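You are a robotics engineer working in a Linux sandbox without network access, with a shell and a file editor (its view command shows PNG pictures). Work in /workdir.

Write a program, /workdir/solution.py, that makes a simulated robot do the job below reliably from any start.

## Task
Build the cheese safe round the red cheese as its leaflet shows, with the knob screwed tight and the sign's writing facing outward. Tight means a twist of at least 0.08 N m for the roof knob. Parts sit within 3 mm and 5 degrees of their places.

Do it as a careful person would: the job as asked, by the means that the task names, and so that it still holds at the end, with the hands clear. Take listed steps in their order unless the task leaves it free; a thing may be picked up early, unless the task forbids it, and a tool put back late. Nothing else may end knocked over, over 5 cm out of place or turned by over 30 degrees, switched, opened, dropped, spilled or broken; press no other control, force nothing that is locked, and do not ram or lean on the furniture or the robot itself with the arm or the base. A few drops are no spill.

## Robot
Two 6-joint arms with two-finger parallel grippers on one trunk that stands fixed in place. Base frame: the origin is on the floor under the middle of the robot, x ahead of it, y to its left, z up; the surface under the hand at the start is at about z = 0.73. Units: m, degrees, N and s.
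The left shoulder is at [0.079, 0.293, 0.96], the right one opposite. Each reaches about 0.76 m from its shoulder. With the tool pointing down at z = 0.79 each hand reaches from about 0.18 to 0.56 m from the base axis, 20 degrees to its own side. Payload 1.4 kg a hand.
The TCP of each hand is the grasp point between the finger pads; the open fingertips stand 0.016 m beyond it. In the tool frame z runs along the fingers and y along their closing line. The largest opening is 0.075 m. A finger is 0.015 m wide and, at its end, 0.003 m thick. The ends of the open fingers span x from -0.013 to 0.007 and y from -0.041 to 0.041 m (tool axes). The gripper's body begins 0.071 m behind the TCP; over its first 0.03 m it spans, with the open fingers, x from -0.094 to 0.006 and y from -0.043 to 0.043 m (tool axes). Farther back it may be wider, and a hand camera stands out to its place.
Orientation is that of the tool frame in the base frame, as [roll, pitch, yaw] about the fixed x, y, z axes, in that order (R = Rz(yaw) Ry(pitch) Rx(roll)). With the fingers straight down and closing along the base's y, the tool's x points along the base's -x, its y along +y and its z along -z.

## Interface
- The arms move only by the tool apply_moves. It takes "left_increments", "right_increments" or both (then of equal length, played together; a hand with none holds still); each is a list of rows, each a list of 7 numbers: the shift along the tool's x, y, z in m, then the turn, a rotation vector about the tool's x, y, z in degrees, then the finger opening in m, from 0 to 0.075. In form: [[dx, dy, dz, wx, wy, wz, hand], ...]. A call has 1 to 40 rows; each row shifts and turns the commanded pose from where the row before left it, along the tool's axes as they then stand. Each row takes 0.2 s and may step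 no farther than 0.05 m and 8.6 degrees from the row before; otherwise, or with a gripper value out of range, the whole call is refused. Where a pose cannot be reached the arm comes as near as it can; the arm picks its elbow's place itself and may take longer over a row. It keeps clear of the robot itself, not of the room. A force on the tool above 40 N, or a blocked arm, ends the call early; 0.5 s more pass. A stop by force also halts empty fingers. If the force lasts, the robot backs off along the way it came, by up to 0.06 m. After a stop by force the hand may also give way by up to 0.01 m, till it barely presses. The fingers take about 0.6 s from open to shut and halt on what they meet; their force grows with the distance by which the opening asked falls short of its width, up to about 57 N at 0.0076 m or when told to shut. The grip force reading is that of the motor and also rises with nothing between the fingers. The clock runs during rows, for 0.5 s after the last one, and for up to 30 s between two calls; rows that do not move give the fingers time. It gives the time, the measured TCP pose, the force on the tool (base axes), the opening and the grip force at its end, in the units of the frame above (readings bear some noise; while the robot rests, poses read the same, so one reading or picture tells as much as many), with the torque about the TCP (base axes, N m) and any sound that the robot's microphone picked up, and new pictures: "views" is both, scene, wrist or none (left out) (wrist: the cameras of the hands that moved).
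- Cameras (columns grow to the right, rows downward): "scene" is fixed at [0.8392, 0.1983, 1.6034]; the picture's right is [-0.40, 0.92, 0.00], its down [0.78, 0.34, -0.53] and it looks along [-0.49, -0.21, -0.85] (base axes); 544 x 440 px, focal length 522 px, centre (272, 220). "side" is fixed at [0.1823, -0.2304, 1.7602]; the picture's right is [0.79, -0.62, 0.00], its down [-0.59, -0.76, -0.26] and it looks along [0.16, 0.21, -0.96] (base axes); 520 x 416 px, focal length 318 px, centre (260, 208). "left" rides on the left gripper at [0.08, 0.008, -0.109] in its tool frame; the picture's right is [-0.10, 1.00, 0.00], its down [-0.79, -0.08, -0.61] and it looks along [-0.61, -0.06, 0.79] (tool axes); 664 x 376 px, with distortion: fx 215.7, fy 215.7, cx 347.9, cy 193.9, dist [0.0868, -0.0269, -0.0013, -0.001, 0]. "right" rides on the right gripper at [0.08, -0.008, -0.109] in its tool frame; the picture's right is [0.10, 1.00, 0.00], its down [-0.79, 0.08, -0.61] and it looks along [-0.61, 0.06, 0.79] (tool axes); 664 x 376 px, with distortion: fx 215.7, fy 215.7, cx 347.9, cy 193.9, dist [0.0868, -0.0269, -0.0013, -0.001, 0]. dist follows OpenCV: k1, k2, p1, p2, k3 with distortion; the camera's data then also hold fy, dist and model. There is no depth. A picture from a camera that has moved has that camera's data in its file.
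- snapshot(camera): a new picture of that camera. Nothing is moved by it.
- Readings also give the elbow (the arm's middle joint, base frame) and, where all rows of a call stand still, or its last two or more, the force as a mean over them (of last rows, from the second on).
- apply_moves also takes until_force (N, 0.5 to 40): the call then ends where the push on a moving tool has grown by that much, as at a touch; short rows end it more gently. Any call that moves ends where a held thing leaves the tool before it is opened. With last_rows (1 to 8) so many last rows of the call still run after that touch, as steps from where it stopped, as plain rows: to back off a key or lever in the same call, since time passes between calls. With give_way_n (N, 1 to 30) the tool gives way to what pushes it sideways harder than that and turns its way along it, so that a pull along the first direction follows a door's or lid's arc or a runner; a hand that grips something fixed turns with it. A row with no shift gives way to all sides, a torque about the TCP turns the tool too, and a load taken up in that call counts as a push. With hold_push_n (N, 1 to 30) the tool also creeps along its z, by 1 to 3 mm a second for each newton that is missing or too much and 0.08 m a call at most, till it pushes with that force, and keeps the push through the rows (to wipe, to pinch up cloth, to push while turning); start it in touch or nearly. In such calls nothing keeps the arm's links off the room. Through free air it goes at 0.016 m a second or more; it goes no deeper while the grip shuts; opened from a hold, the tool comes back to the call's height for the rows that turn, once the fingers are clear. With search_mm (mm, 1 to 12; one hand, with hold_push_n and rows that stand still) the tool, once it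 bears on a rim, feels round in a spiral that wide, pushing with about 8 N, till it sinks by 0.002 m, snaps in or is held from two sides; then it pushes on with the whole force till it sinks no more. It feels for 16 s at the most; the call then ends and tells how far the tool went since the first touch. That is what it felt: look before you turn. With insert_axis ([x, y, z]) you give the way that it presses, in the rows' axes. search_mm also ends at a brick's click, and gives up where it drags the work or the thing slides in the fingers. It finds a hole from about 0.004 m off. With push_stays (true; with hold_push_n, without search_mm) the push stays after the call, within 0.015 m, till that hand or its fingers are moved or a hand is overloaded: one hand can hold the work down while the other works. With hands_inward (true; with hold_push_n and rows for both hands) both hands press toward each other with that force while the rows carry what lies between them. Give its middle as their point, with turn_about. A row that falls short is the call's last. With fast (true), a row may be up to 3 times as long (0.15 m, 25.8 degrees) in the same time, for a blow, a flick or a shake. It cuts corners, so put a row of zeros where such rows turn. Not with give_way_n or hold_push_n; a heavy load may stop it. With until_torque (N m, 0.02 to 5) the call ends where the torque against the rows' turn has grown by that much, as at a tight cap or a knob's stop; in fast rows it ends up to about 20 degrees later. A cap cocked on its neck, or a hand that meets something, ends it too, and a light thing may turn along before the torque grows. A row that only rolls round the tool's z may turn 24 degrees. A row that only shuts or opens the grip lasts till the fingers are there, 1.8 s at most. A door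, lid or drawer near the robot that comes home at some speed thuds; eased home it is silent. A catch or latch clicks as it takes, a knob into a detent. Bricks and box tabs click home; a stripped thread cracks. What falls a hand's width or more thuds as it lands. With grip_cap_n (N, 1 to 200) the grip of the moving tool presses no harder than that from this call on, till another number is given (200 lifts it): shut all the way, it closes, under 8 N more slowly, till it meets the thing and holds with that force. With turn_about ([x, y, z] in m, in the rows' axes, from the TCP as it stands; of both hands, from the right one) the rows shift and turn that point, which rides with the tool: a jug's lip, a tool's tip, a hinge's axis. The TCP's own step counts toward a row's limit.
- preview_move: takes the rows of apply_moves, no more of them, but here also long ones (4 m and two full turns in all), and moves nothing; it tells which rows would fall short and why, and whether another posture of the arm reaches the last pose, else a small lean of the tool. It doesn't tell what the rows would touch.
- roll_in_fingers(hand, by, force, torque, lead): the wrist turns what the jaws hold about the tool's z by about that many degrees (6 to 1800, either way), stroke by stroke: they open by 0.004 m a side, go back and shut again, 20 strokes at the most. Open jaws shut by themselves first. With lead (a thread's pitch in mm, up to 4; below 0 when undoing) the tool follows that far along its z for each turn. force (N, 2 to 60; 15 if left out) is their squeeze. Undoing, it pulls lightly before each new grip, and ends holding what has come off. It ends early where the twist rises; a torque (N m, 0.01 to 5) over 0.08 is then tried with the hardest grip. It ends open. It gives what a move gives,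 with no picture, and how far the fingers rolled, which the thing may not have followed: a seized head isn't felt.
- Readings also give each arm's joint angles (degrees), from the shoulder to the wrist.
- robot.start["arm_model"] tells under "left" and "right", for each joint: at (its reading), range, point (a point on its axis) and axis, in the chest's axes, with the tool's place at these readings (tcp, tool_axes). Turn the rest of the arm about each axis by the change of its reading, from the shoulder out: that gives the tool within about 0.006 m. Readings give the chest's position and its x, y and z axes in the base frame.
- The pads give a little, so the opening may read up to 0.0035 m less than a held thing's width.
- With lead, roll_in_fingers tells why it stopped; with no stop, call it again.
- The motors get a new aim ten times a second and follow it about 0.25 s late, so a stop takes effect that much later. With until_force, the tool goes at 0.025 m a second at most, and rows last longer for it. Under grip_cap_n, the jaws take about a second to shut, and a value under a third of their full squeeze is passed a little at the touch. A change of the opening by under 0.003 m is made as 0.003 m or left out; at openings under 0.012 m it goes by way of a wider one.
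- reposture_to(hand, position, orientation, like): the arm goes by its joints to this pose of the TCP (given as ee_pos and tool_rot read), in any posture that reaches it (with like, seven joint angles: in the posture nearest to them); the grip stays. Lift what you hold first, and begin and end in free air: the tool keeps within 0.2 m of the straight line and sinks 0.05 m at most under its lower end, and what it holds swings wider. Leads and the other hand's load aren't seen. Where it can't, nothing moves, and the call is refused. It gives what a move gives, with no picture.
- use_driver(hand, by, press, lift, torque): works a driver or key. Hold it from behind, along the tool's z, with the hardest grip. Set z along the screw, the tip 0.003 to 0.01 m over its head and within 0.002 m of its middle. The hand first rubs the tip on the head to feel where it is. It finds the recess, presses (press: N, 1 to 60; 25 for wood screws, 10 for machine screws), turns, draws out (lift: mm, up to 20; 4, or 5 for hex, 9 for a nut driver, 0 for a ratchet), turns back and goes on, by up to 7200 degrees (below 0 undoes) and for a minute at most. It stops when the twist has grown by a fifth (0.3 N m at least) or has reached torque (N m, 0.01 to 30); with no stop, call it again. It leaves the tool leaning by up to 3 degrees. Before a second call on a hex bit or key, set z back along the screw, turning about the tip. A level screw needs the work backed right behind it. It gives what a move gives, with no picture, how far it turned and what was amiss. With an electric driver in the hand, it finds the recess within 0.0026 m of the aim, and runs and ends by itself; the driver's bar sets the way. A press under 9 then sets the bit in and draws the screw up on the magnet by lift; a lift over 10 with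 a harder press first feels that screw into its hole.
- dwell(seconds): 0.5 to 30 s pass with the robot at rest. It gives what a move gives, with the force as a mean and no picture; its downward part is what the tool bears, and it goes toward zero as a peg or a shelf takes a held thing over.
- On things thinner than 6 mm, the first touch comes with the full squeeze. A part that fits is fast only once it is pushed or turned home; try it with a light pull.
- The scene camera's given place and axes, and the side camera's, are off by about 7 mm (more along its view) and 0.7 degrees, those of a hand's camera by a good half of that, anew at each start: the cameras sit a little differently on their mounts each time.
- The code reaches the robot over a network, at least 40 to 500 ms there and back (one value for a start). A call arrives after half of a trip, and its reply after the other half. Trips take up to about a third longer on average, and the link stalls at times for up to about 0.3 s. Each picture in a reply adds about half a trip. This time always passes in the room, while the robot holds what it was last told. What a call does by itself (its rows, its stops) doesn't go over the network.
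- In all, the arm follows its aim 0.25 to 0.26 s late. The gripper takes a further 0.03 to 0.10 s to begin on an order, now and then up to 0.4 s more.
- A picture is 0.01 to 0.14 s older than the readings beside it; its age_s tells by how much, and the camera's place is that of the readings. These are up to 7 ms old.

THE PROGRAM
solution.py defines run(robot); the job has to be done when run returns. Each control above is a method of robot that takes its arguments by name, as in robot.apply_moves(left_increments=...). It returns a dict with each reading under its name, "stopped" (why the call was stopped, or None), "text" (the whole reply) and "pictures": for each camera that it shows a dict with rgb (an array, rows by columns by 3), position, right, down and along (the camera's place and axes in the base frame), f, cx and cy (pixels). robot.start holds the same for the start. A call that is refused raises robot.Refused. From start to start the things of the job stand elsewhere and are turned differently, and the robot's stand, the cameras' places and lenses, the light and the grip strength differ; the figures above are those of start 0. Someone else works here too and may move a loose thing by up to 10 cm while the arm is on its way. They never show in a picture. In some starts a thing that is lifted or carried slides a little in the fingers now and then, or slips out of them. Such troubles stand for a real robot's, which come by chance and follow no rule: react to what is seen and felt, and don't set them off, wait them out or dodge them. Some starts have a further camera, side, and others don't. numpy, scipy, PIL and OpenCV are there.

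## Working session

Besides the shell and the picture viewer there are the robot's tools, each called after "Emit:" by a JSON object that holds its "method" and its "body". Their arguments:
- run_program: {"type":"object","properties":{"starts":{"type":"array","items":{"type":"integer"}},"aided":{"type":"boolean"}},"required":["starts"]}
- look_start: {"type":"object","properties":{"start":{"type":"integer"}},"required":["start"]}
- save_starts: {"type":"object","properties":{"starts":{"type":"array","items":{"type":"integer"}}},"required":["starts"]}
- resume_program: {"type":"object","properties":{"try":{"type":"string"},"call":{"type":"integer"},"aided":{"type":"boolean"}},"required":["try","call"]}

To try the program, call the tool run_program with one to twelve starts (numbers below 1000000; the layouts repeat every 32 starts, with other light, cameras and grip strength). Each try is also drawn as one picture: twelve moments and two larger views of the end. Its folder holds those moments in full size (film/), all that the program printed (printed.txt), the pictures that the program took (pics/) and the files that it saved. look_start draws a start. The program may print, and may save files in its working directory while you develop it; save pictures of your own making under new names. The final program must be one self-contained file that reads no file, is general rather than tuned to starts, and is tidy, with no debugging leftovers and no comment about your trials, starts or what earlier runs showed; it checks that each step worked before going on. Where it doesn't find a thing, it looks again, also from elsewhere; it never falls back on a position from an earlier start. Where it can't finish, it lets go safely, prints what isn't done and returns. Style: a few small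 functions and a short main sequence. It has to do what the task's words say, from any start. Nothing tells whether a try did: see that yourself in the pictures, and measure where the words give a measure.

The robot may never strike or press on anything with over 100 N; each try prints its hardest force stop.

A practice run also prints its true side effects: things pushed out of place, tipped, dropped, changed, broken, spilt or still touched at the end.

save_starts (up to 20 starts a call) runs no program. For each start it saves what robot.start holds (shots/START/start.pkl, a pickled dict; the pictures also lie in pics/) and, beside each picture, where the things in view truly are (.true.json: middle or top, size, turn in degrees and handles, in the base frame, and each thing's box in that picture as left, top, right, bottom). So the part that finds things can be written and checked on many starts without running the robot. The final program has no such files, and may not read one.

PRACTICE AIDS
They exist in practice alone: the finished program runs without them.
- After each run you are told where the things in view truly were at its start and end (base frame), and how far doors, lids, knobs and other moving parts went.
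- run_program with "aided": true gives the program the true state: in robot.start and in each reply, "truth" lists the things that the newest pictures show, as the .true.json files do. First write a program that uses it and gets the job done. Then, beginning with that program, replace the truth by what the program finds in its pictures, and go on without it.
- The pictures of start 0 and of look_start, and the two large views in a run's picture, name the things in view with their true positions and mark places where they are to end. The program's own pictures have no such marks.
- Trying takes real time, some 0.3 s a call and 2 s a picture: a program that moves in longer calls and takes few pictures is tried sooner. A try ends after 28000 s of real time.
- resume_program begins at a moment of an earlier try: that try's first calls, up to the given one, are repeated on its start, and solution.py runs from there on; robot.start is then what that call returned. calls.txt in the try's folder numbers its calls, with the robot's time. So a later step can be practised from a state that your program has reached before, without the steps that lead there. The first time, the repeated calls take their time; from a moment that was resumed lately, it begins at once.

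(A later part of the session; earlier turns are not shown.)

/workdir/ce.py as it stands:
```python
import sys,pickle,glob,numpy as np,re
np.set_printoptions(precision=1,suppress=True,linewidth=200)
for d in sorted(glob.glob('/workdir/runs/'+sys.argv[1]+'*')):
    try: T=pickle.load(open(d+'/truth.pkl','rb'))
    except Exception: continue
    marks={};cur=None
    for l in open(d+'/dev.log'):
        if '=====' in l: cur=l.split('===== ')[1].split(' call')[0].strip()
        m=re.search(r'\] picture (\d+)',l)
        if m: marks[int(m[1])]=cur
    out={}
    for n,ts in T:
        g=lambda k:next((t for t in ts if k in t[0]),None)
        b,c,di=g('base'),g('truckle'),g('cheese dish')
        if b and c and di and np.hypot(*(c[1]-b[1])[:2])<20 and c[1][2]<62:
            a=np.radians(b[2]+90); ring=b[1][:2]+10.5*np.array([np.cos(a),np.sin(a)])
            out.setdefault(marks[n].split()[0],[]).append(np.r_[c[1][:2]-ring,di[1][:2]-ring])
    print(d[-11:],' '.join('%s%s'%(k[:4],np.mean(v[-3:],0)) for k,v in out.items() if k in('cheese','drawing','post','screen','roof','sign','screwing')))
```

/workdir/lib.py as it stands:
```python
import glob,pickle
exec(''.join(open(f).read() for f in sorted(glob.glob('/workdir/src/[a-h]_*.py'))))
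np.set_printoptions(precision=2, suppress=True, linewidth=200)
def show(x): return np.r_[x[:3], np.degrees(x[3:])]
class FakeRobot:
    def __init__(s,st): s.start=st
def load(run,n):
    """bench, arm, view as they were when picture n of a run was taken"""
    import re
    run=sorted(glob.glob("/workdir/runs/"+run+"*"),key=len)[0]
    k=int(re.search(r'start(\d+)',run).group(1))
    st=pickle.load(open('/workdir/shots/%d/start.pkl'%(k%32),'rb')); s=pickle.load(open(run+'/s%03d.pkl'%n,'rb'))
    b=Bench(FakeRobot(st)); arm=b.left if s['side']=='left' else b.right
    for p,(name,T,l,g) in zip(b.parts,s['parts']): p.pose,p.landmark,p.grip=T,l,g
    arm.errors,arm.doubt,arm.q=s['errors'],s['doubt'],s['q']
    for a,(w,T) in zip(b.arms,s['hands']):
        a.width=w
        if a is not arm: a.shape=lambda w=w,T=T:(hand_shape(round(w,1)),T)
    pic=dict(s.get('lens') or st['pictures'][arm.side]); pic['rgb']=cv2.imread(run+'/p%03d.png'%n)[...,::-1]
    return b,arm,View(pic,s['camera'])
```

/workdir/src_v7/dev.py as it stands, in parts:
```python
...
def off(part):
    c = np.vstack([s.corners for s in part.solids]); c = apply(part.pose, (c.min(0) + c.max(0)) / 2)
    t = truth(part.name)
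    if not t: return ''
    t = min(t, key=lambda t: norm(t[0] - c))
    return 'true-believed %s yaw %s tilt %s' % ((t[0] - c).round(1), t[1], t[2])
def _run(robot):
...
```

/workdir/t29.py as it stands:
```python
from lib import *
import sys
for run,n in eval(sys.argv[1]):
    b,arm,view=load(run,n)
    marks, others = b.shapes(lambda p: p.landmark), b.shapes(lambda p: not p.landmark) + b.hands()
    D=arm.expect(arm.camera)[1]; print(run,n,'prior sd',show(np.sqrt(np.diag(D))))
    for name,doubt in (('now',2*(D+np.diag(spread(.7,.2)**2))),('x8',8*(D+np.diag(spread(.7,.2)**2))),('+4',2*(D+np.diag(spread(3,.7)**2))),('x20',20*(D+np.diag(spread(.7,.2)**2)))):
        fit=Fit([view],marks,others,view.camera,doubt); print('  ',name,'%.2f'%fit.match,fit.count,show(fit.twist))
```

```bash
cd /workdir; export OMP_NUM_THREADS=1; python3 t29.py "[('028_start48',n) for n in (33,34,35,36,37,38,39,40,41)]" | cut -c1-120; ./sm.sh 028_start48 | cut -c1-330
```

```text
028_start48 33 prior sd [1.17 0.94 0.77 0.17 0.24 0.25]
   now 0.86 453 [-3.46 -0.04 -1.2  -0.13  0.25 -0.13]
   x8 0.86 452 [-3.52 -0.07 -1.17 -0.13  0.27 -0.11]
   +4 0.86 453 [-3.53 -0.08 -1.16 -0.14  0.27 -0.11]
   x20 0.86 453 [-3.53 -0.08 -1.16 -0.14  0.27 -0.11]
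028_start48 34 prior sd [0.7  0.67 0.62 0.15 0.14 0.15]
   now 0.87 716 [ 0.59 -0.42 -0.14 -0.29  0.14  0.1 ]
   x8 0.87 716 [ 0.53 -0.54 -0.11 -0.33  0.16  0.11]
   +4 0.87 715 [ 0.51 -0.56 -0.1  -0.33  0.16  0.12]
   x20 0.87 715 [ 0.51 -0.56 -0.1  -0.33  0.16  0.12]
028_start48 35 prior sd [0.63 0.49 0.47 0.11 0.13 0.12]
   now 0.87 704 [ 0.08 -0.57  0.07 -0.13  0.15  0.12]
   x8 0.87 707 [ 0.   -0.67  0.1  -0.16  0.17  0.14]
   +4 0.87 708 [-0.01 -0.68  0.1  -0.17  0.17  0.14]
   x20 0.87 707 [-0.01 -0.69  0.11 -0.17  0.18  0.14]
028_start48 36 prior sd [0.5  0.55 0.45 0.12 0.1  0.11]
   now 0.85 356 [ 0.48 -0.3   0.45 -0.01  0.13  0.06]
   x8 0.84 355 [ 0.5  -0.24  0.43  0.    0.12  0.06]
   +4 0.85 357 [ 0.46 -0.32  0.48 -0.01  0.14  0.07]
   x20 0.85 356 [ 0.44 -0.38  0.48 -0.02  0.14  0.07]
028_start48 37 prior sd [0.87 0.95 0.88 0.18 0.19 0.29]
   now 0.52 253 [ 2.59  2.33  1.44 -0.57  0.17  0.45]
   x8 0.76 255 [ 6.23  2.49  5.32 -0.4   0.02 -0.1 ]
   +4 0.76 255 [ 6.3   2.49  5.35 -0.39  0.01 -0.11]
   x20 0.76 255 [ 6.31  2.48  5.36 -0.39  0.01 -0.11]
028_start48 38 prior sd [0.78 0.62 0.67 0.17 0.2  0.23]
   now 0.72 810 [ 1.3  -0.51  0.1   0.07  0.19  0.27]
   x8 0.72 810 [ 1.35 -0.53  0.08  0.07  0.18  0.27]
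   +4 0.72 810 [ 1.35 -0.53  0.09  0.07  0.18  0.26]
   x20 0.72 810 [ 1.36 -0.53  0.08  0.07  0.18  0.26]
028_start48 39 prior sd [0.89 0.92 1.1  0.15 0.19 0.25]
   now 0.53 229 [ 3.81  2.54  0.92 -0.72  0.47  0.72]
   x8 0.78 234 [10.8   3.78  7.74 -0.22  0.06 -0.16]
   +4 0.79 234 [11.45  3.79  7.84 -0.2  -0.03 -0.22]
   x20 0.79 234 [11.4   3.81  7.83 -0.2  -0.03 -0.21]
028_start48 40 prior sd [0.28 0.3  0.18 0.05 0.04 0.04]
   now 0.72 831 [ 0.27 -0.29 -0.07  0.02  0.02  0.03]
   x8 0.72 831 [ 0.3  -0.31 -0.09  0.01  0.02  0.03]
   +4 0.72 831 [ 0.32 -0.32 -0.09  0.01  0.01  0.02]
   x20 0.72 831 [ 0.31 -0.32 -0.09  0.01  0.01  0.03]
028_start48 41 prior sd [0.95 0.92 1.17 0.15 0.2  0.25]
   now 0.66 277 [ 2.01  0.47  2.92 -0.06 -0.13 -0.42]
   x8 0.67 282 [ 2.19  0.97  5.33  0.08 -0.09 -0.48]
   +4 0.67 283 [ 2.21  0.97  5.35  0.08 -0.08 -0.49]
   x20 0.67 282 [ 2.21  0.97  5.35  0.08 -0.09 -0.49]
looking round@0
dish@8 !!@13 the dish is not where it was; -1 s0.9(-1.6 -0.3 -0.6) tb[-0.4 1.1 0.7]t0
making room@52
drawing the base near@52
cheese@65 -1 s0.8(-1.2 0.5 -2.1) tb[0.6 -0.7 2.1]t0
post 1@93 R-7.0 7 R21.2 29 29 14 29 29 F41:-11.3 F43:-3.3 !!@166 the post does not go in; R1.7 14 14 14 14 14 R0.7 14 -0 R-9.8 3 R10.0 13 -2 s0.8(-0.1 -0.0 0.2) tb[0.5 -0.1 0.5]t0
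post 2@286 F69:-3.0 R-0.2 -1 s0.6(0.1 -0.2 0.0) tb[0.7 0.6 0.7]t0
post 3@315 R1.9 14 14 14 15 -1 s0.7(0.5 -0.3 0.0) tb[0.5 0.1 0.7]t0
post 4@365 R1.1 -1 s0.6(0.7 0.4 0.1) tb[0.5 -0.2 0.6]t0
screen 1@396 R-0.0 -3 s0.8(0.3 -0.0 -0.3) tb[1.2 -2.1 0.3]t0
screen 2@429 R0.9 94 95 94 -3 s0.6(0.0 -0.1 0.1) tb[1.4 -0.9 -0.1]t0
screen 3@474 R0.7 -2 s0.9(0.0 -0.2 0.1) tb[1.5 -1.2 -0.1]t0
screen 4@506 R0.6 -2 s0.8(0.7 0.0 -0.0) tb[1.5 -1.2 0.1]t0
roof@539 -0 s0.7(1.1 -1.4 0.5) tb[0.6 -0.9 -1. ]t0
knob@565 -1 s0.8(0.9 -0.9 0.3) tb[0.7 -0.9 -0.3]t0
screwing@592 k17.7 10 12 4 9 9 10 8 5 8 10 11 7 7 8 7 9 k16.2 7 8 7 8 12 10 11 6 8 4 5 3 9 8 7 9 k14.3 7 9 13 2 7 14 8 8 5 11 10 3 10 8 8 8 k12.8 6 8 6 9 6 28 k11.7 25 22 19 !!@755 stopped in row 5 (right hand): the held thing left t; k12.2 25 31 k12.1 17 32 k11.8
sign@796 !!@800 the sign is not where it was; F160:-2.6 R0.8 -2 s0.6(0. 0.0 0.3) tb[-0.1 2.8 -0.3]t0
clear@840
end real 1795 s cpu 253@842
```

```bash
cd /workdir; for r in 028_start63 028_start39 028_start41 028_start51; do echo $r; sed -n '/===== cheese/,/===== post 1/p' runs/$r/dev.log | grep "follow\|step\|sink\|tried\|settled\|gripped\|grip ch" | sed 's/  */ /g; s/\(\.[0-9]\)[0-9]*/\1/g; s/true-believed/tb/' | cut -c1-135; done; python3 ce.py 028
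```

```text
028_start63
[51] grip cheese right [-1. -2. 38.] lean 20 head 64 89 merit 24
[62] grip cheese right [-0. -2. 38.] lean 20 head 90 89 merit 24
[70] gripped cheese 55.3
[73] follow 26 cheese m 0.9 [-0.3 -0.1 0.4 0.1 0.2 0. ] tb [ 0.4 -0.2 0.8] yaw 152.0 tilt 1 0.9/100 0.9/102 0.2/99 0.1/99 0.8/103 0.9/1
[78] follow 27 cheese m 0.8 [ 0.0 -0.1 0.2 0.0 0.0 0.0] tb [-0.1 -0.5 0.2] yaw 151.0 tilt 0 0.8/128 0.8/128 0.2/123 0.3/77 0.8/128 0.8/
[79] step [ 1.1 -0.3 8.1 0.2 -0.2 0.0] level 5
[80] step [ 0.3 1.1 5.0 0.2 -0.3 0.1 ] level 0
[81] step [-0.7 -1.2 0.1 0.1 -0.1 -0.0] level -5
[82] step [-1.8 -0.1 -0.1 0.1 -0.1 0.0] level -7
[82] sink [-1.8 -0.1 -0.1 0.1 -0.1 0.0] level -7 tb [ 0. -1.1 0.1] yaw 151.0 tilt 0
[82] tried -0.1 tb [ 0. -1.1 0.1] yaw 151.0 tilt 0
[86] settled cheese 0.8 [-1.9 -0.7 -0.6 -0.0 -0.2 0.0] tb [-0.9 -0.6 0.7] yaw 151.0 tilt 0
[94] grip cheese right [-0. -2. 38.] lean 20 head 90 89 merit 23
[103] gripped cheese 55.3
[106] follow 35 cheese m 0.8 [ 0.7 1.3 -0.7 0.1 -0. -0.0] tb [ 0.2 -0.8 0.2] yaw 151.0 tilt 1 0.8/99 0.8/95 0.2/79 0.2/66 0.8/96 0.8/95
[111] follow 36 cheese m 0.8 [ 0.1 -0.0 0.0 -0.1 -0.0 -0. ] tb [-0.7 -0.6 0.1] yaw 150.0 tilt 1 0.8/135 0.8/134 0.2/117 0.3/71 0.8/131 
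[112] step [ 1.7 0.7 11.7 0.3 -0.1 0.2] level 5
[113] step [ 1.1 1.5 6.6 0.4 -0.3 0.2] level 0
[114] step [-0.5 -0.6 -0.2 0.5 -0.2 0.2] level -5
[115] step [-0.7 -0.4 -0.6 0.5 -0.2 0.2] level -7
[115] sink [-0.7 -0.4 -0.6 0.5 -0.2 0.2] level -7 tb [-0.1 0. 0.7] yaw 151.0 tilt 1
[115] tried -0.7 tb [-0.1 0. 0.7] yaw 151.0 tilt 1
[119] settled cheese 0.8 [-0.7 -0.4 -0.7 -0.0 0.5 -0.0] tb [-0.3 -0.2 0.7] yaw 151.0 tilt 0
028_start39
[49] grip cheese right [ 1. -1. 38.] lean 10 head -62 -61 merit 27
[60] grip cheese right [-0. -0. 38.] lean 0 head 87 149 merit 28
[69] gripped cheese 54.9
[72] follow 24 cheese m 0.4 [-0.1 1.4 -0.4 0.3 0.0 -0.0] tb [-0.3 -0.3 0.7] yaw 6.0 tilt 1 0.4/74 0.4/73 0.2/64 0.1/72 0.4/69 0.4/77
[77] follow 25 cheese m 0.5 [-0.2 -0.1 -0.4 0.0 0.0 -0.0] tb [ 0.6 -0.5 1. ] yaw 69.0 tilt 2 0.5/104 0.5/104 0.3/108 0.1/56 0.5/96 0.5/
[78] step [-0.8 -2.4 2.5 -0.4 0.2 -0.1] level 5
[79] step [ 1.3 2.5 3.4 0.2 -0.4 -0.1 ] level 0
[80] step [ 1.2 1.0 -1.2 0.3 -0.4 -0.1] level -5
[81] step [ 0.6 1.3 -1.9 0.3 -0.4 -0.1] level -7
[81] sink [ 0.6 1.3 -1.9 0.3 -0.4 -0.1] level -7 tb [ 1.4 -0.4 1.9] yaw 68.0 tilt 0
[81] tried -1.9 tb [ 1.4 -0.4 1.9] yaw 68.0 tilt 0
[85] settled cheese 0.8 [ 2.3 0.2 -0.2 -0.2 0.2 0.0] tb [-0. -0.6 0.2] yaw 68.0 tilt 0
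[93] grip cheese right [ 0. 1. 38.] lean 10 head 147 149 merit 26
[102] gripped cheese 54.5
[105] follow 33 cheese m 0.6 [-0.3 -0.0 -1.6 0.1 0.0 0. ] tb [-0.1 -0.1 1. ] yaw 68.0 tilt 0 0.6/84 0.6/80 0.5/80 0.1/65 0.5/88 0.6/69
[110] follow 34 cheese m 0.6 [-0.0 0.0 0.0 0.1 0.0 0.0] tb [0.7 0.3 0.7] yaw 71.0 tilt 1 0.6/99 0.6/98 0.5/87 0.2/55 0.5/75 0.4/71
[111] step [ 0.6 2.1 10.2 0.3 -0.2 0.0] level 5
[112] step [-1.6 -0.9 2.2 -0.0 0.1 0.0] level 0
[113] step [ 0.6 1.8 2.8 0.4 -0.3 0.0] level -5
[113] sink [ 0.6 1.8 2.8 0.4 -0.3 0.0] level -5 tb [2.6 0.3 2.1] yaw 71.0 tilt 2
[113] tried 2.9 tb [2.6 0.3 2.1] yaw 71.0 tilt 2
[117] settled cheese 0.9 [ 0.9 3.3 -0.5 -0.6 0.2 0.1] tb [1. 0.4 0.6] yaw 68.0 tilt 0
[125] grip cheese right [ 0. 1. 38.] lean 10 head 149 149 merit 27
[134] gripped cheese 54.9
[137] follow 42 cheese m 0.7 [-0.2 0.3 -0.7 0.2 0.1 -0.0] tb [-0.4 -0.2 0.8] yaw 68.0 tilt 0 0.7/79 0.7/80 0.5/79 0.1/64 0.7/84 0.7/76
[142] follow 43 cheese m 0.5 [-0.0 -0.0 0.1 0.1 0.1 0.0] tb [0.1 0.6 0.6] yaw 68.0 tilt 2 0.5/101 0.5/100 0.3/98 0.2/88 0.5/89 0.5/100
[143] step [-0.2 0.5 4.5 -0.0 -0.0 0.0] level 5
[144] step [-0.0 0.0 -0.6 -0.0 -0.0 0.0] level 0
[145] step [ 0.0 0.1 -0.9 -0.1 -0.1 0.0] level -5
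[146] step [ 0.3 -0.0 -1.4 -0.0 -0.3 0.0] level -7
[146] sink [ 0.3 -0.0 -1.4 -0.0 -0.3 0.0] level -7 tb [0.8 1. 1.4] yaw 68.0 tilt 1
[146] tried -1.4 tb [0.8 1. 1.4] yaw 68.0 tilt 1
[150] settled cheese 0.9 [ 0.8 0.6 -0.1 -0.5 -0.0 0.0] tb [0.2 0.2 0.1] yaw 68.0 tilt 0
028_start41
[82] grip cheese right [-0. 0. 38.] lean 0 head -61 -60 merit 25
[90] gripped cheese 54.8
[93] follow 34 cheese m 0.8 [-0.1 -0.0 -0.2 -0.0 -0.0 0. ] tb [-0.8 -0.3 1.5] yaw -25.0 tilt 15 0.8/83 0.8/84 0.6/81 0.4/75 0.8/86 0.8/
[98] follow 35 cheese m 0.5 [-0.0 0.0 0.3 -0.0 -0.1 0.0] tb [-0.1 1.1 1.3] yaw -25.0 tilt 2 0.5/119 0.5/118 0.2/102 0.2/61 0.5/116 0.5/
[99] step [-1.0 -0.6 5.9 -0.1 -0.0 0.0] level 5
[100] step [-0.5 -1.0 2.2 -0.0 -0. 0.0] level 0
[101] step [ 2.5 2.8 -0.1 0.1 -0.3 0.1] level -5
[102] step [ 3.1 1.7 -0.4 0.1 -0.2 0.0] level -7
[102] sink [ 3.1 1.7 -0.4 0.1 -0.2 0.0] level -7 tb [-0.3 0.2 1.5] yaw -25.0 tilt 1
[102] tried -0.5 tb [-0.3 0.2 1.5] yaw -25.0 tilt 1
[106] settled cheese 0.8 [ 1.5 2.0 -1.8 -0.1 0.3 0.1] tb [ 1.1 -0.2 1.8] yaw -25.0 tilt 0
[114] grip cheese right [-2. 0. 38.] lean 20 head -1 0 merit 22
[122] gripped cheese 55.4
[125] follow 43 cheese m 0.8 [ 0.6 0.0 0.0 0. -0.0 -0.0] tb [-1.5 0.6 1. ] yaw -25.0 tilt 1 0.8/92 0.8/96 0.2/88 0.2/49 0.8/98 0.8/99
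[130] follow 44 cheese m 0.7 [-0.1 -0.0 0.0 -0.1 0.2 -0. ] tb [-0.7 0.4 0.7] yaw -23.0 tilt 0 0.7/125 0.7/126 0.2/122 0.2/69 0.7/126 0.
[131] step [-0.0 1.1 9.6 0.0 -0.0 0.0] level 5
[132] step [ 0.9 0.5 4.5 0.1 -0.0 0.0] level 0
[133] step [ 0.1 0.0 -0.0 0.0 -0.0 -0.0] level -5
[134] step [ 0.2 0.2 -0.4 0.0 0.0 -0.0] level -7
[134] sink [ 0.2 0.2 -0.4 0.0 0.0 -0.0] level -7 tb [-1.6 0.9 0.5] yaw -23.0 tilt 0
[134] tried -0.5 tb [-1.6 0.9 0.5] yaw -23.0 tilt 0
[138] settled cheese 0.8 [-0.6 0.7 -1.0 0.1 0.1 0.0] tb [-1.7 0.3 1. ] yaw -23.0 tilt 0
028_start51
[49] grip cheese right [-0. 0. 38.] lean 0 head -62 -61 merit 29
[59] gripped cheese 55.4
[62] follow 22 cheese m 0.8 [-0.2 -0.6 -0.3 -0.1 0.0 0.0] tb [-0.4 0.8 1.4] yaw 77.0 tilt 1 0.8/94 0.8/92 0.5/87 0.1/86 0.8/93 0.8/93
[67] follow 23 cheese m 0.6 [-0.0 0.0 0.3 -0.0 0.0 0.0] tb [-0.1 0.3 1.4] yaw 76.0 tilt 0 0.6/127 0.6/124 0.2/116 0.2/76 0.6/123 0.6/12
[68] step [-1.0 0.1 4.8 -0.0 -0.0 -0. ] level 5
[69] step [ 0.3 0.0 2.1 -0.0 -0.0 -0.0] level 0
[70] step [ 1.9 2.4 -0.4 0.1 -0.4 0.0] level -5
[71] step [ 1.8 2.0 -0.9 0.2 -0.3 -0.0] level -7
[71] sink [ 1.8 2.0 -0.9 0.2 -0.3 -0.0] level -7 tb [-0.8 0.9 0.9] yaw 76.0 tilt 0
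[71] tried -0.9 tb [-0.8 0.9 0.9] yaw 76.0 tilt 0
[75] settled cheese 0.8 [-0.1 2.6 -2.6 -0.6 0.6 0.0] tb [0.9 0. 2.6] yaw 76.0 tilt 0
[83] grip cheese right [-0. 0. 38.] lean 0 head -62 -60 merit 29
[92] gripped cheese 55.5
[95] follow 31 cheese m 0.5 [ 1.5 -4.4 -0.7 -6.8 -3.9 0.3] tb [-0.1 0.9 1. ] yaw 76.0 tilt 1 0.5/89 0.5/89 0.3/87 0.2/59 0.5/93 0.5/93
[100] follow 32 cheese m 0.5 [ 0.0 0.0 0.1 -0.0 -0.1 0.0] tb [-0.6 0.7 0.4] yaw 77.0 tilt 2 0.5/131 0.5/129 0.2/118 0.2/75 0.5/125 0.5/
[101] step [ 0.5 0.2 7.6 0.0 -0.3 -0.0] level 5
[102] step [ 0.3 0.7 3.4 0.1 -0.3 0.0] level 0
[103] step [ 0.6 0.3 -0.3 0.1 -0.3 0.0] level -5
[104] step [ 0.6 0.4 -0.3 0.1 -0.4 0.0] level -7
[104] sink [ 0.6 0.4 -0.3 0.1 -0.4 0.0] level -7 tb [-0.5 0.6 1.4] yaw 77.0 tilt 2
[104] tried -0.4 tb [-0.5 0.6 1.4] yaw 77.0 tilt 2
[108] settled cheese 0.8 [-0.1 0.3 -0.9 0.0 0.0 -0.0] tb [0.2 0.7 0.9] yaw 77.0 tilt 0
028_start35 chee[ 0.5 -0.8  1.5 -1.8] post[ 0.5 -0.8  1.5 -1.8] scre[ 0.8 -0.8  1.5 -1.8] roof[ 1.5 -0.8  1.5 -1.8] scre[ 1.5 -0.8  1.5 -1.8] sign[ 1.5 -0.8  1.5 -1.8]
028_start39 chee[ 1.2  2.2 -0.5 -1.8] post[ 0.5  0.2 -0.5 -1.8] scre[ 0.5  0.2 -0.5 -1.8] roof[ 0.5  0.2 -0.5 -1.8] scre[ 0.5  0.2 -0.5 -1.8] sign[ 0.5  0.2 -0.5 -1.8]
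028_start41 chee[ 0.8  0.7  0.5 -2. ] post[-1.5  0.3  0.5 -1.7] scre[-1.5  1.   0.5 -1. ] roof[-1.5  1.   0.5 -1. ] scre[-1.5  1.   0.5 -1. ] sign[-1.5  1.   0.5 -1. ]
028_start42 chee[ 0.5 -0.8  1.5 -0.8] post[ 0.5 -0.8  1.5 -0.8] scre[ 0.5 -0.8  1.5 -0.8] roof[ 0.5 -0.8  1.5 -0.8] scre[ 0.5 -0.8  1.5 -0.8] sign[ 0.5 -0.8  1.5 -0.8]
028_start44 chee[-0.5 -1.   1.5 -2. ] post[-1.5 -1.   0.5 -2. ] scre[-1.5 -1.   0.5 -2. ] roof[-1.5 -1.   0.5 -2. ] scre[-1.5 -1.   0.5 -2. ] sign[-1.5 -1.   0.5 -2. ]
028_start48 chee[-0.5 -0.8  0.5 -1.8] post[-0.5 -0.8  0.5 -1.8] scre[-0.5  0.2  0.5 -0.8] roof[-0.5  0.2  0.5 -0.8] scre[-0.5 -0.8  0.5 -1.8] sign[-0.5 -0.8  0.5 -1.8]
028_start51 chee[ 0.5  1.3  0.2 -2. ] post[ 0.5  0.  -0.5 -1.7] scre[ 0.2  0.  -0.8 -1. ] roof[-0.5  0.  -1.5 -1. ] scre[-0.2  0.2 -1.2 -0.8] sign[-0.5  0.2 -1.5 -0.8]
028_start63 chee[-1.5 -1.5  1.2 -1.2] post[-0.5 -0.8  0.5 -1.8] scre[-0.5 -0.8  0.5 -1.8] roof[-0.5 -0.8  0.5 -1.8]
```

```bash
cd /workdir; for d in runs/02[5-8]*; do ./sm.sh $(basename $d) | grep "^screwing" | rev | cut -c1-150 | rev | sed 's/!!@[0-9]* stopped in row . (\(.\)[a-z]* hand): the held thing left t;/POP/g' | rev | cut -c1-100 | rev; done
```

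```text
bash: rev: command not found
bash: rev: command not found
bash: rev: command not found
bash: rev: command not found
bash: rev: command not found
bash: rev: command not found
bash: rev: command not found
bash: rev: command not found
bash: rev: command not found
bash: rev: command not found
bash: rev: command not found
bash: rev: command not found
bash: rev: command not found
bash: rev: command not found
bash: rev: command not found
bash: rev: command not found
bash: rev: command not found
bash: rev: command not found
bash: rev: command not found
bash: rev: command not found
bash: rev: command not found
bash: rev: command not found
bash: rev: command not found
bash: rev: command not found
bash: rev: command not found
bash: rev: command not found
bash: rev: command not found
bash: rev: command not found
bash: rev: command not found
bash: rev: command not found
bash: rev: command not found
bash: rev: command not found
bash: rev: command not found
bash: rev: command not found
bash: rev: command not found
bash: rev: command not found
bash: rev: command not found
bash: rev: command not found
bash: rev: command not found
bash: rev: command not found
bash: rev: command not found
bash: rev: command not found
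bash: rev: command not found
bash: rev: command not found
bash: rev: command not found
bash: rev: command not found
bash: rev: command not found
bash: rev: command not found
bash: rev: command not found
bash: rev: command not found
bash: rev: command not found
bash: rev: command not found
bash: rev: command not found
bash: rev: command not found
bash: rev: command not found
bash: rev: command not found
bash: rev: command not found
bash: rev: command not found
bash: rev: command not found
bash: rev: command not found
bash: rev: command not found
bash: rev: command not found
bash: rev: command not found
bash: rev: command not found
bash: rev: command not found
bash: rev: command not found
bash: rev: command not found
bash: rev: command not found
bash: rev: command not found
bash: rev: command not found
bash: rev: command not found
bash: rev: command not found
bash: rev: command not found
bash: rev: command not found
bash: rev: command not found
bash: rev: command not found
bash: rev: command not found
bash: rev: command not found
bash: rev: command not found
bash: rev: command not found
bash: rev: command not found
bash: rev: command not found
bash: rev: command not found
bash: rev: command not found
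```

```bash
cd /workdir; for d in runs/02[6-8]*; do ./sm.sh $(basename $d) 2>/dev/null | grep "^screwing" | sed 's/!!@[0-9]* stopped in row . (\(.\)[a-z]* hand): the held thing left t;/POP/g' | awk '{print substr($0,length($0)-95)}'; done; ls runs/028_start44; grep -i "knob" runs/028_start44/printed.txt | head
```

```text
 9 6 7 9 7 8 10 k14.2 8 4 8 12 10 7 11 12 10 10 7 8 9 8 6 9 k12.6 11 10 8 3 10 35 k12.0 35 k12.0
0 3 k15.8 7 9 11 6 10 9 7 6 9 7 10 3 8 7 8 2 k13.6 13 10 6 7 6 7 10 7 7 8 6 19 46 k11.9 45 k12.0
5 k15.6 9 9 6 6 9 0 7 7 8 6 8 7 6 7 6 7 7 13 7 3 k13.1 5 6 5 10 3 7 7 7 7 9 13 42 k12.3 27 k12.0
 k16.0 5 7 7 5 7 9 8 9 7 2 7 6 7 7 7 7 8 5 7 5 k13.7 10 10 3 7 8 0 9 10 10 6 8 51 k12.4 41 k12.2
2 6 10 8 6 8 5 12 8 6 7 5 6 k14.5 5 6 8 8 4 7 11 10 7 9 8 1 k12.8 8 8 7 9 5 22 37 k12.2 33 k12.1
9 6 4 10 10 8 6 10 5 k14.7 6 9 9 8 9 10 6 9 8 7 9 5 k13.8 10 12 7 6 11 9 10 16 39 k12.1 30 k12.2
 7 7 8 9 5 11 8 3 3 k14.4 7 10 9 3 9 6 6 4 10 9 8 6 6 6 7 8 k12.4 6 10 11 6 10 36 k11.9 32 k11.6
 7 4 k15.8 5 7 8 9 9 8 10 4 5 8 10 7 6 12 7 2 k13.2 9 7 10 6 10 8 9 3 6 9 8 17 44 k12.2 48 k12.2
 8 5 10 13 6 7 7 9 7 k14.5 10 3 6 9 11 6 9 7 10 4 10 8 k13.1 8 8 7 5 12 4 7 20 38 k11.7 42 k11.8
 9 13 6 6 7 10 8 8 10 9 12 9 9 8 8 12 4 7 3 k12.9 7 7 3 2 8 6 8 12 8 4 7 11 10 42 k12.0 38 k11.6
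15.1 4 6 8 7 10 7 4 5 6 9 10 10 k13.3 6 12 6 7 14 5 6 19 31 k12.4 18 POP k13.2 49 k12.3 47 k12.3
5 7 8 8 14 5 9 9 8 9 k14.2 11 9 8 7 9 7 9 7 8 10 8 5 7 10 6 7 k12.2 13 9 9 7 7 37 k11.5 39 k11.4
1.6 9 !!@635 stopped in row 5 (left hand): the held thing left th; k11.8 25 27 k11.8 21 26 k11.5
 8 8 6 6 5 5 4 7 -1 5 7 7 7 k14.1 10 6 7 6 8 9 4 7 7 7 8 7 8 9 8 7 k12.2 11 24 37 k11.9 33 k11.9
 9 12 -4 6 4 9 7 k14.6 9 8 11 7 11 12 11 6 8 4 9 4 6 9 13 9 k12.7 9 6 6 4 7 25 28 k12.2 34 k12.0
 7 14 8 8 5 11 10 3 10 8 8 8 k12.8 6 8 6 9 6 28 k11.7 25 22 19 POP k12.2 25 31 k12.1 17 32 k11.8
 7 6 9 4 12 10 8 8 9 6 k14.5 5 7 5 8 8 6 11 4 10 8 9 4 k13.0 8 7 5 5 6 5 12 24 41 k11.6 34 k11.4
calls.txt
ck_cheese.pkl
ck_dish.pkl
ck_drawing_the_base_near.pkl
ck_knob.pkl
ck_looking_round.pkl
ck_making_room.pkl
ck_post_1.pkl
ck_post_2.pkl
ck_post_3.pkl
ck_post_4.pkl
ck_roof.pkl
ck_screen_1.pkl
ck_screen_2.pkl
ck_screen_3.pkl
ck_screen_4.pkl
ck_screwing.pkl
ck_sign.pkl
dev.log
film
film.png
m001.pkl
m002.pkl
m003.pkl
m004.pkl
m005.pkl
m006.pkl
m007.pkl
m008.pkl
m009.pkl
m010.pkl
m011.pkl
m012.pkl
m013.pkl
m014.pkl
m015.pkl
m016.pkl
m017.pkl
m018.pkl
m019.pkl
m020.pkl
m021.pkl
m022.pkl
m023.pkl
m024.pkl
m025.pkl
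m026.pkl
m027.pkl
m028.pkl
m029.pkl
m030.pkl
m031.pkl
m032.pkl
m033.pkl
m034.pkl
m035.pkl
m036.pkl
m037.pkl
m038.pkl
m039.pkl
m040.pkl
m041.pkl
m042.pkl
m043.pkl
m044.pkl
m045.pkl
m046.pkl
m047.pkl
m048.pkl
m049.pkl
m050.pkl
m051.pkl
m052.pkl
m053.pkl
m054.pkl
m055.pkl
m056.pkl
m057.pkl
m058.pkl
m059.pkl
m060.pkl
m061.pkl
m062.pkl
m063.pkl
m064.pkl
m065.pkl
m066.pkl
m067.pkl
m068.pkl
m069.pkl
m070.pkl
m071.pkl
m072.pkl
m073.pkl
m074.pkl
m075.pkl
m076.pkl
m077.pkl
m078.pkl
m079.pkl
m080.pkl
m081.pkl
m082.pkl
m083.pkl
m084.pkl
m085.pkl
m086.pkl
m087.pkl
m088.pkl
m089.pkl
m090.pkl
m091.pkl
m092.pkl
m093.pkl
m094.pkl
m095.pkl
m096.pkl
m097.pkl
m098.pkl
m099.pkl
m100.pkl
m101.pkl
m102.pkl
m103.pkl
m104.pkl
m105.pkl
m106.pkl
m107.pkl
m108.pkl
m109.pkl
m110.pkl
m111.pkl
m112.pkl
m113.pkl
m114.pkl
m115.pkl
m116.pkl
m117.pkl
m118.pkl
m119.pkl
m120.pkl
m121.pkl
m122.pkl
m123.pkl
p001.png
p002.png
p003.png
p004.png
p005.png
p006.png
p007.png
p008.png
p009.png
p010.png
p011.png
p012.png
p013.png
p014.png
p015.png
p016.png
p017.png
p018.png
p019.png
p020.png
p021.png
p022.png
p023.png
p024.png
p025.png
p026.png
p027.png
p028.png
p029.png
p030.png
p031.png
p032.png
p033.png
p034.png
p035.png
p036.png
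p037.png
p038.png
p039.png
p040.png
p041.png
p042.png
p043.png
p044.png
p045.png
p046.png
p047.png
p048.png
p049.png
p050.png
p051.png
p052.png
p053.png
p054.png
p055.png
p056.png
p057.png
p058.png
p059.png
p060.png
p061.png
p062.png
p063.png
p064.png
p065.png
p066.png
p067.png
p068.png
p069.png
p070.png
p071.png
p072.png
p073.png
p074.png
p075.png
p076.png
p077.png
p078.png
p079.png
p080.png
p081.png
p082.png
p083.png
p084.png
p085.png
p086.png
p087.png
p088.png
p089.png
p090.png
p091.png
p092.png
p093.png
p094.png
p095.png
p096.png
p097.png
p098.png
p099.png
p100.png
p101.png
p102.png
p103.png
p104.png
p105.png
p106.png
p107.png
p108.png
p109.png
p110.png
p111.png
p112.png
p113.png
p114.png
p115.png
p116.png
p117.png
p118.png
p119.png
p120.png
p121.png
p122.png
p123.png
pics
printed.txt
rec.pkl
s001.pkl
s002.pkl
s003.pkl
s004.pkl
s005.pkl
s006.pkl
s007.pkl
s008.pkl
s009.pkl
s010.pkl
s011.pkl
s012.pkl
s013.pkl
s014.pkl
s015.pkl
s016.pkl
s017.pkl
s018.pkl
s019.pkl
s020.pkl
s021.pkl
s022.pkl
s023.pkl
s024.pkl
s025.pkl
s026.pkl
s027.pkl
s028.pkl
s029.pkl
s030.pkl
s031.pkl
s032.pkl
s033.pkl
s034.pkl
s035.pkl
s036.pkl
s037.pkl
s038.pkl
s039.pkl
s040.pkl
s041.pkl
s042.pkl
s043.pkl
s044.pkl
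s045.pkl
s046.pkl
s047.pkl
s048.pkl
s049.pkl
s050.pkl
s051.pkl
s052.pkl
s053.pkl
s054.pkl
s055.pkl
s056.pkl
s057.pkl
s058.pkl
s059.pkl
s060.pkl
s061.pkl
s062.pkl
s063.pkl
s064.pkl
s065.pkl
s066.pkl
s067.pkl
s068.pkl
s069.pkl
s070.pkl
s071.pkl
s072.pkl
s073.pkl
s074.pkl
s075.pkl
s076.pkl
s077.pkl
s078.pkl
s079.pkl
s080.pkl
s081.pkl
s082.pkl
s083.pkl
s084.pkl
s085.pkl
s086.pkl
s087.pkl
s088.pkl
s089.pkl
s090.pkl
s091.pkl
s092.pkl
s093.pkl
s094.pkl
s095.pkl
s096.pkl
s097.pkl
s098.pkl
s099.pkl
s100.pkl
s101.pkl
s102.pkl
s103.pkl
s104.pkl
s105.pkl
s106.pkl
s107.pkl
s108.pkl
s109.pkl
s110.pkl
s111.pkl
s112.pkl
s113.pkl
s114.pkl
s115.pkl
s116.pkl
s117.pkl
s118.pkl
s119.pkl
s120.pkl
s121.pkl
s122.pkl
s123.pkl
solution.py
truth.pkl
```

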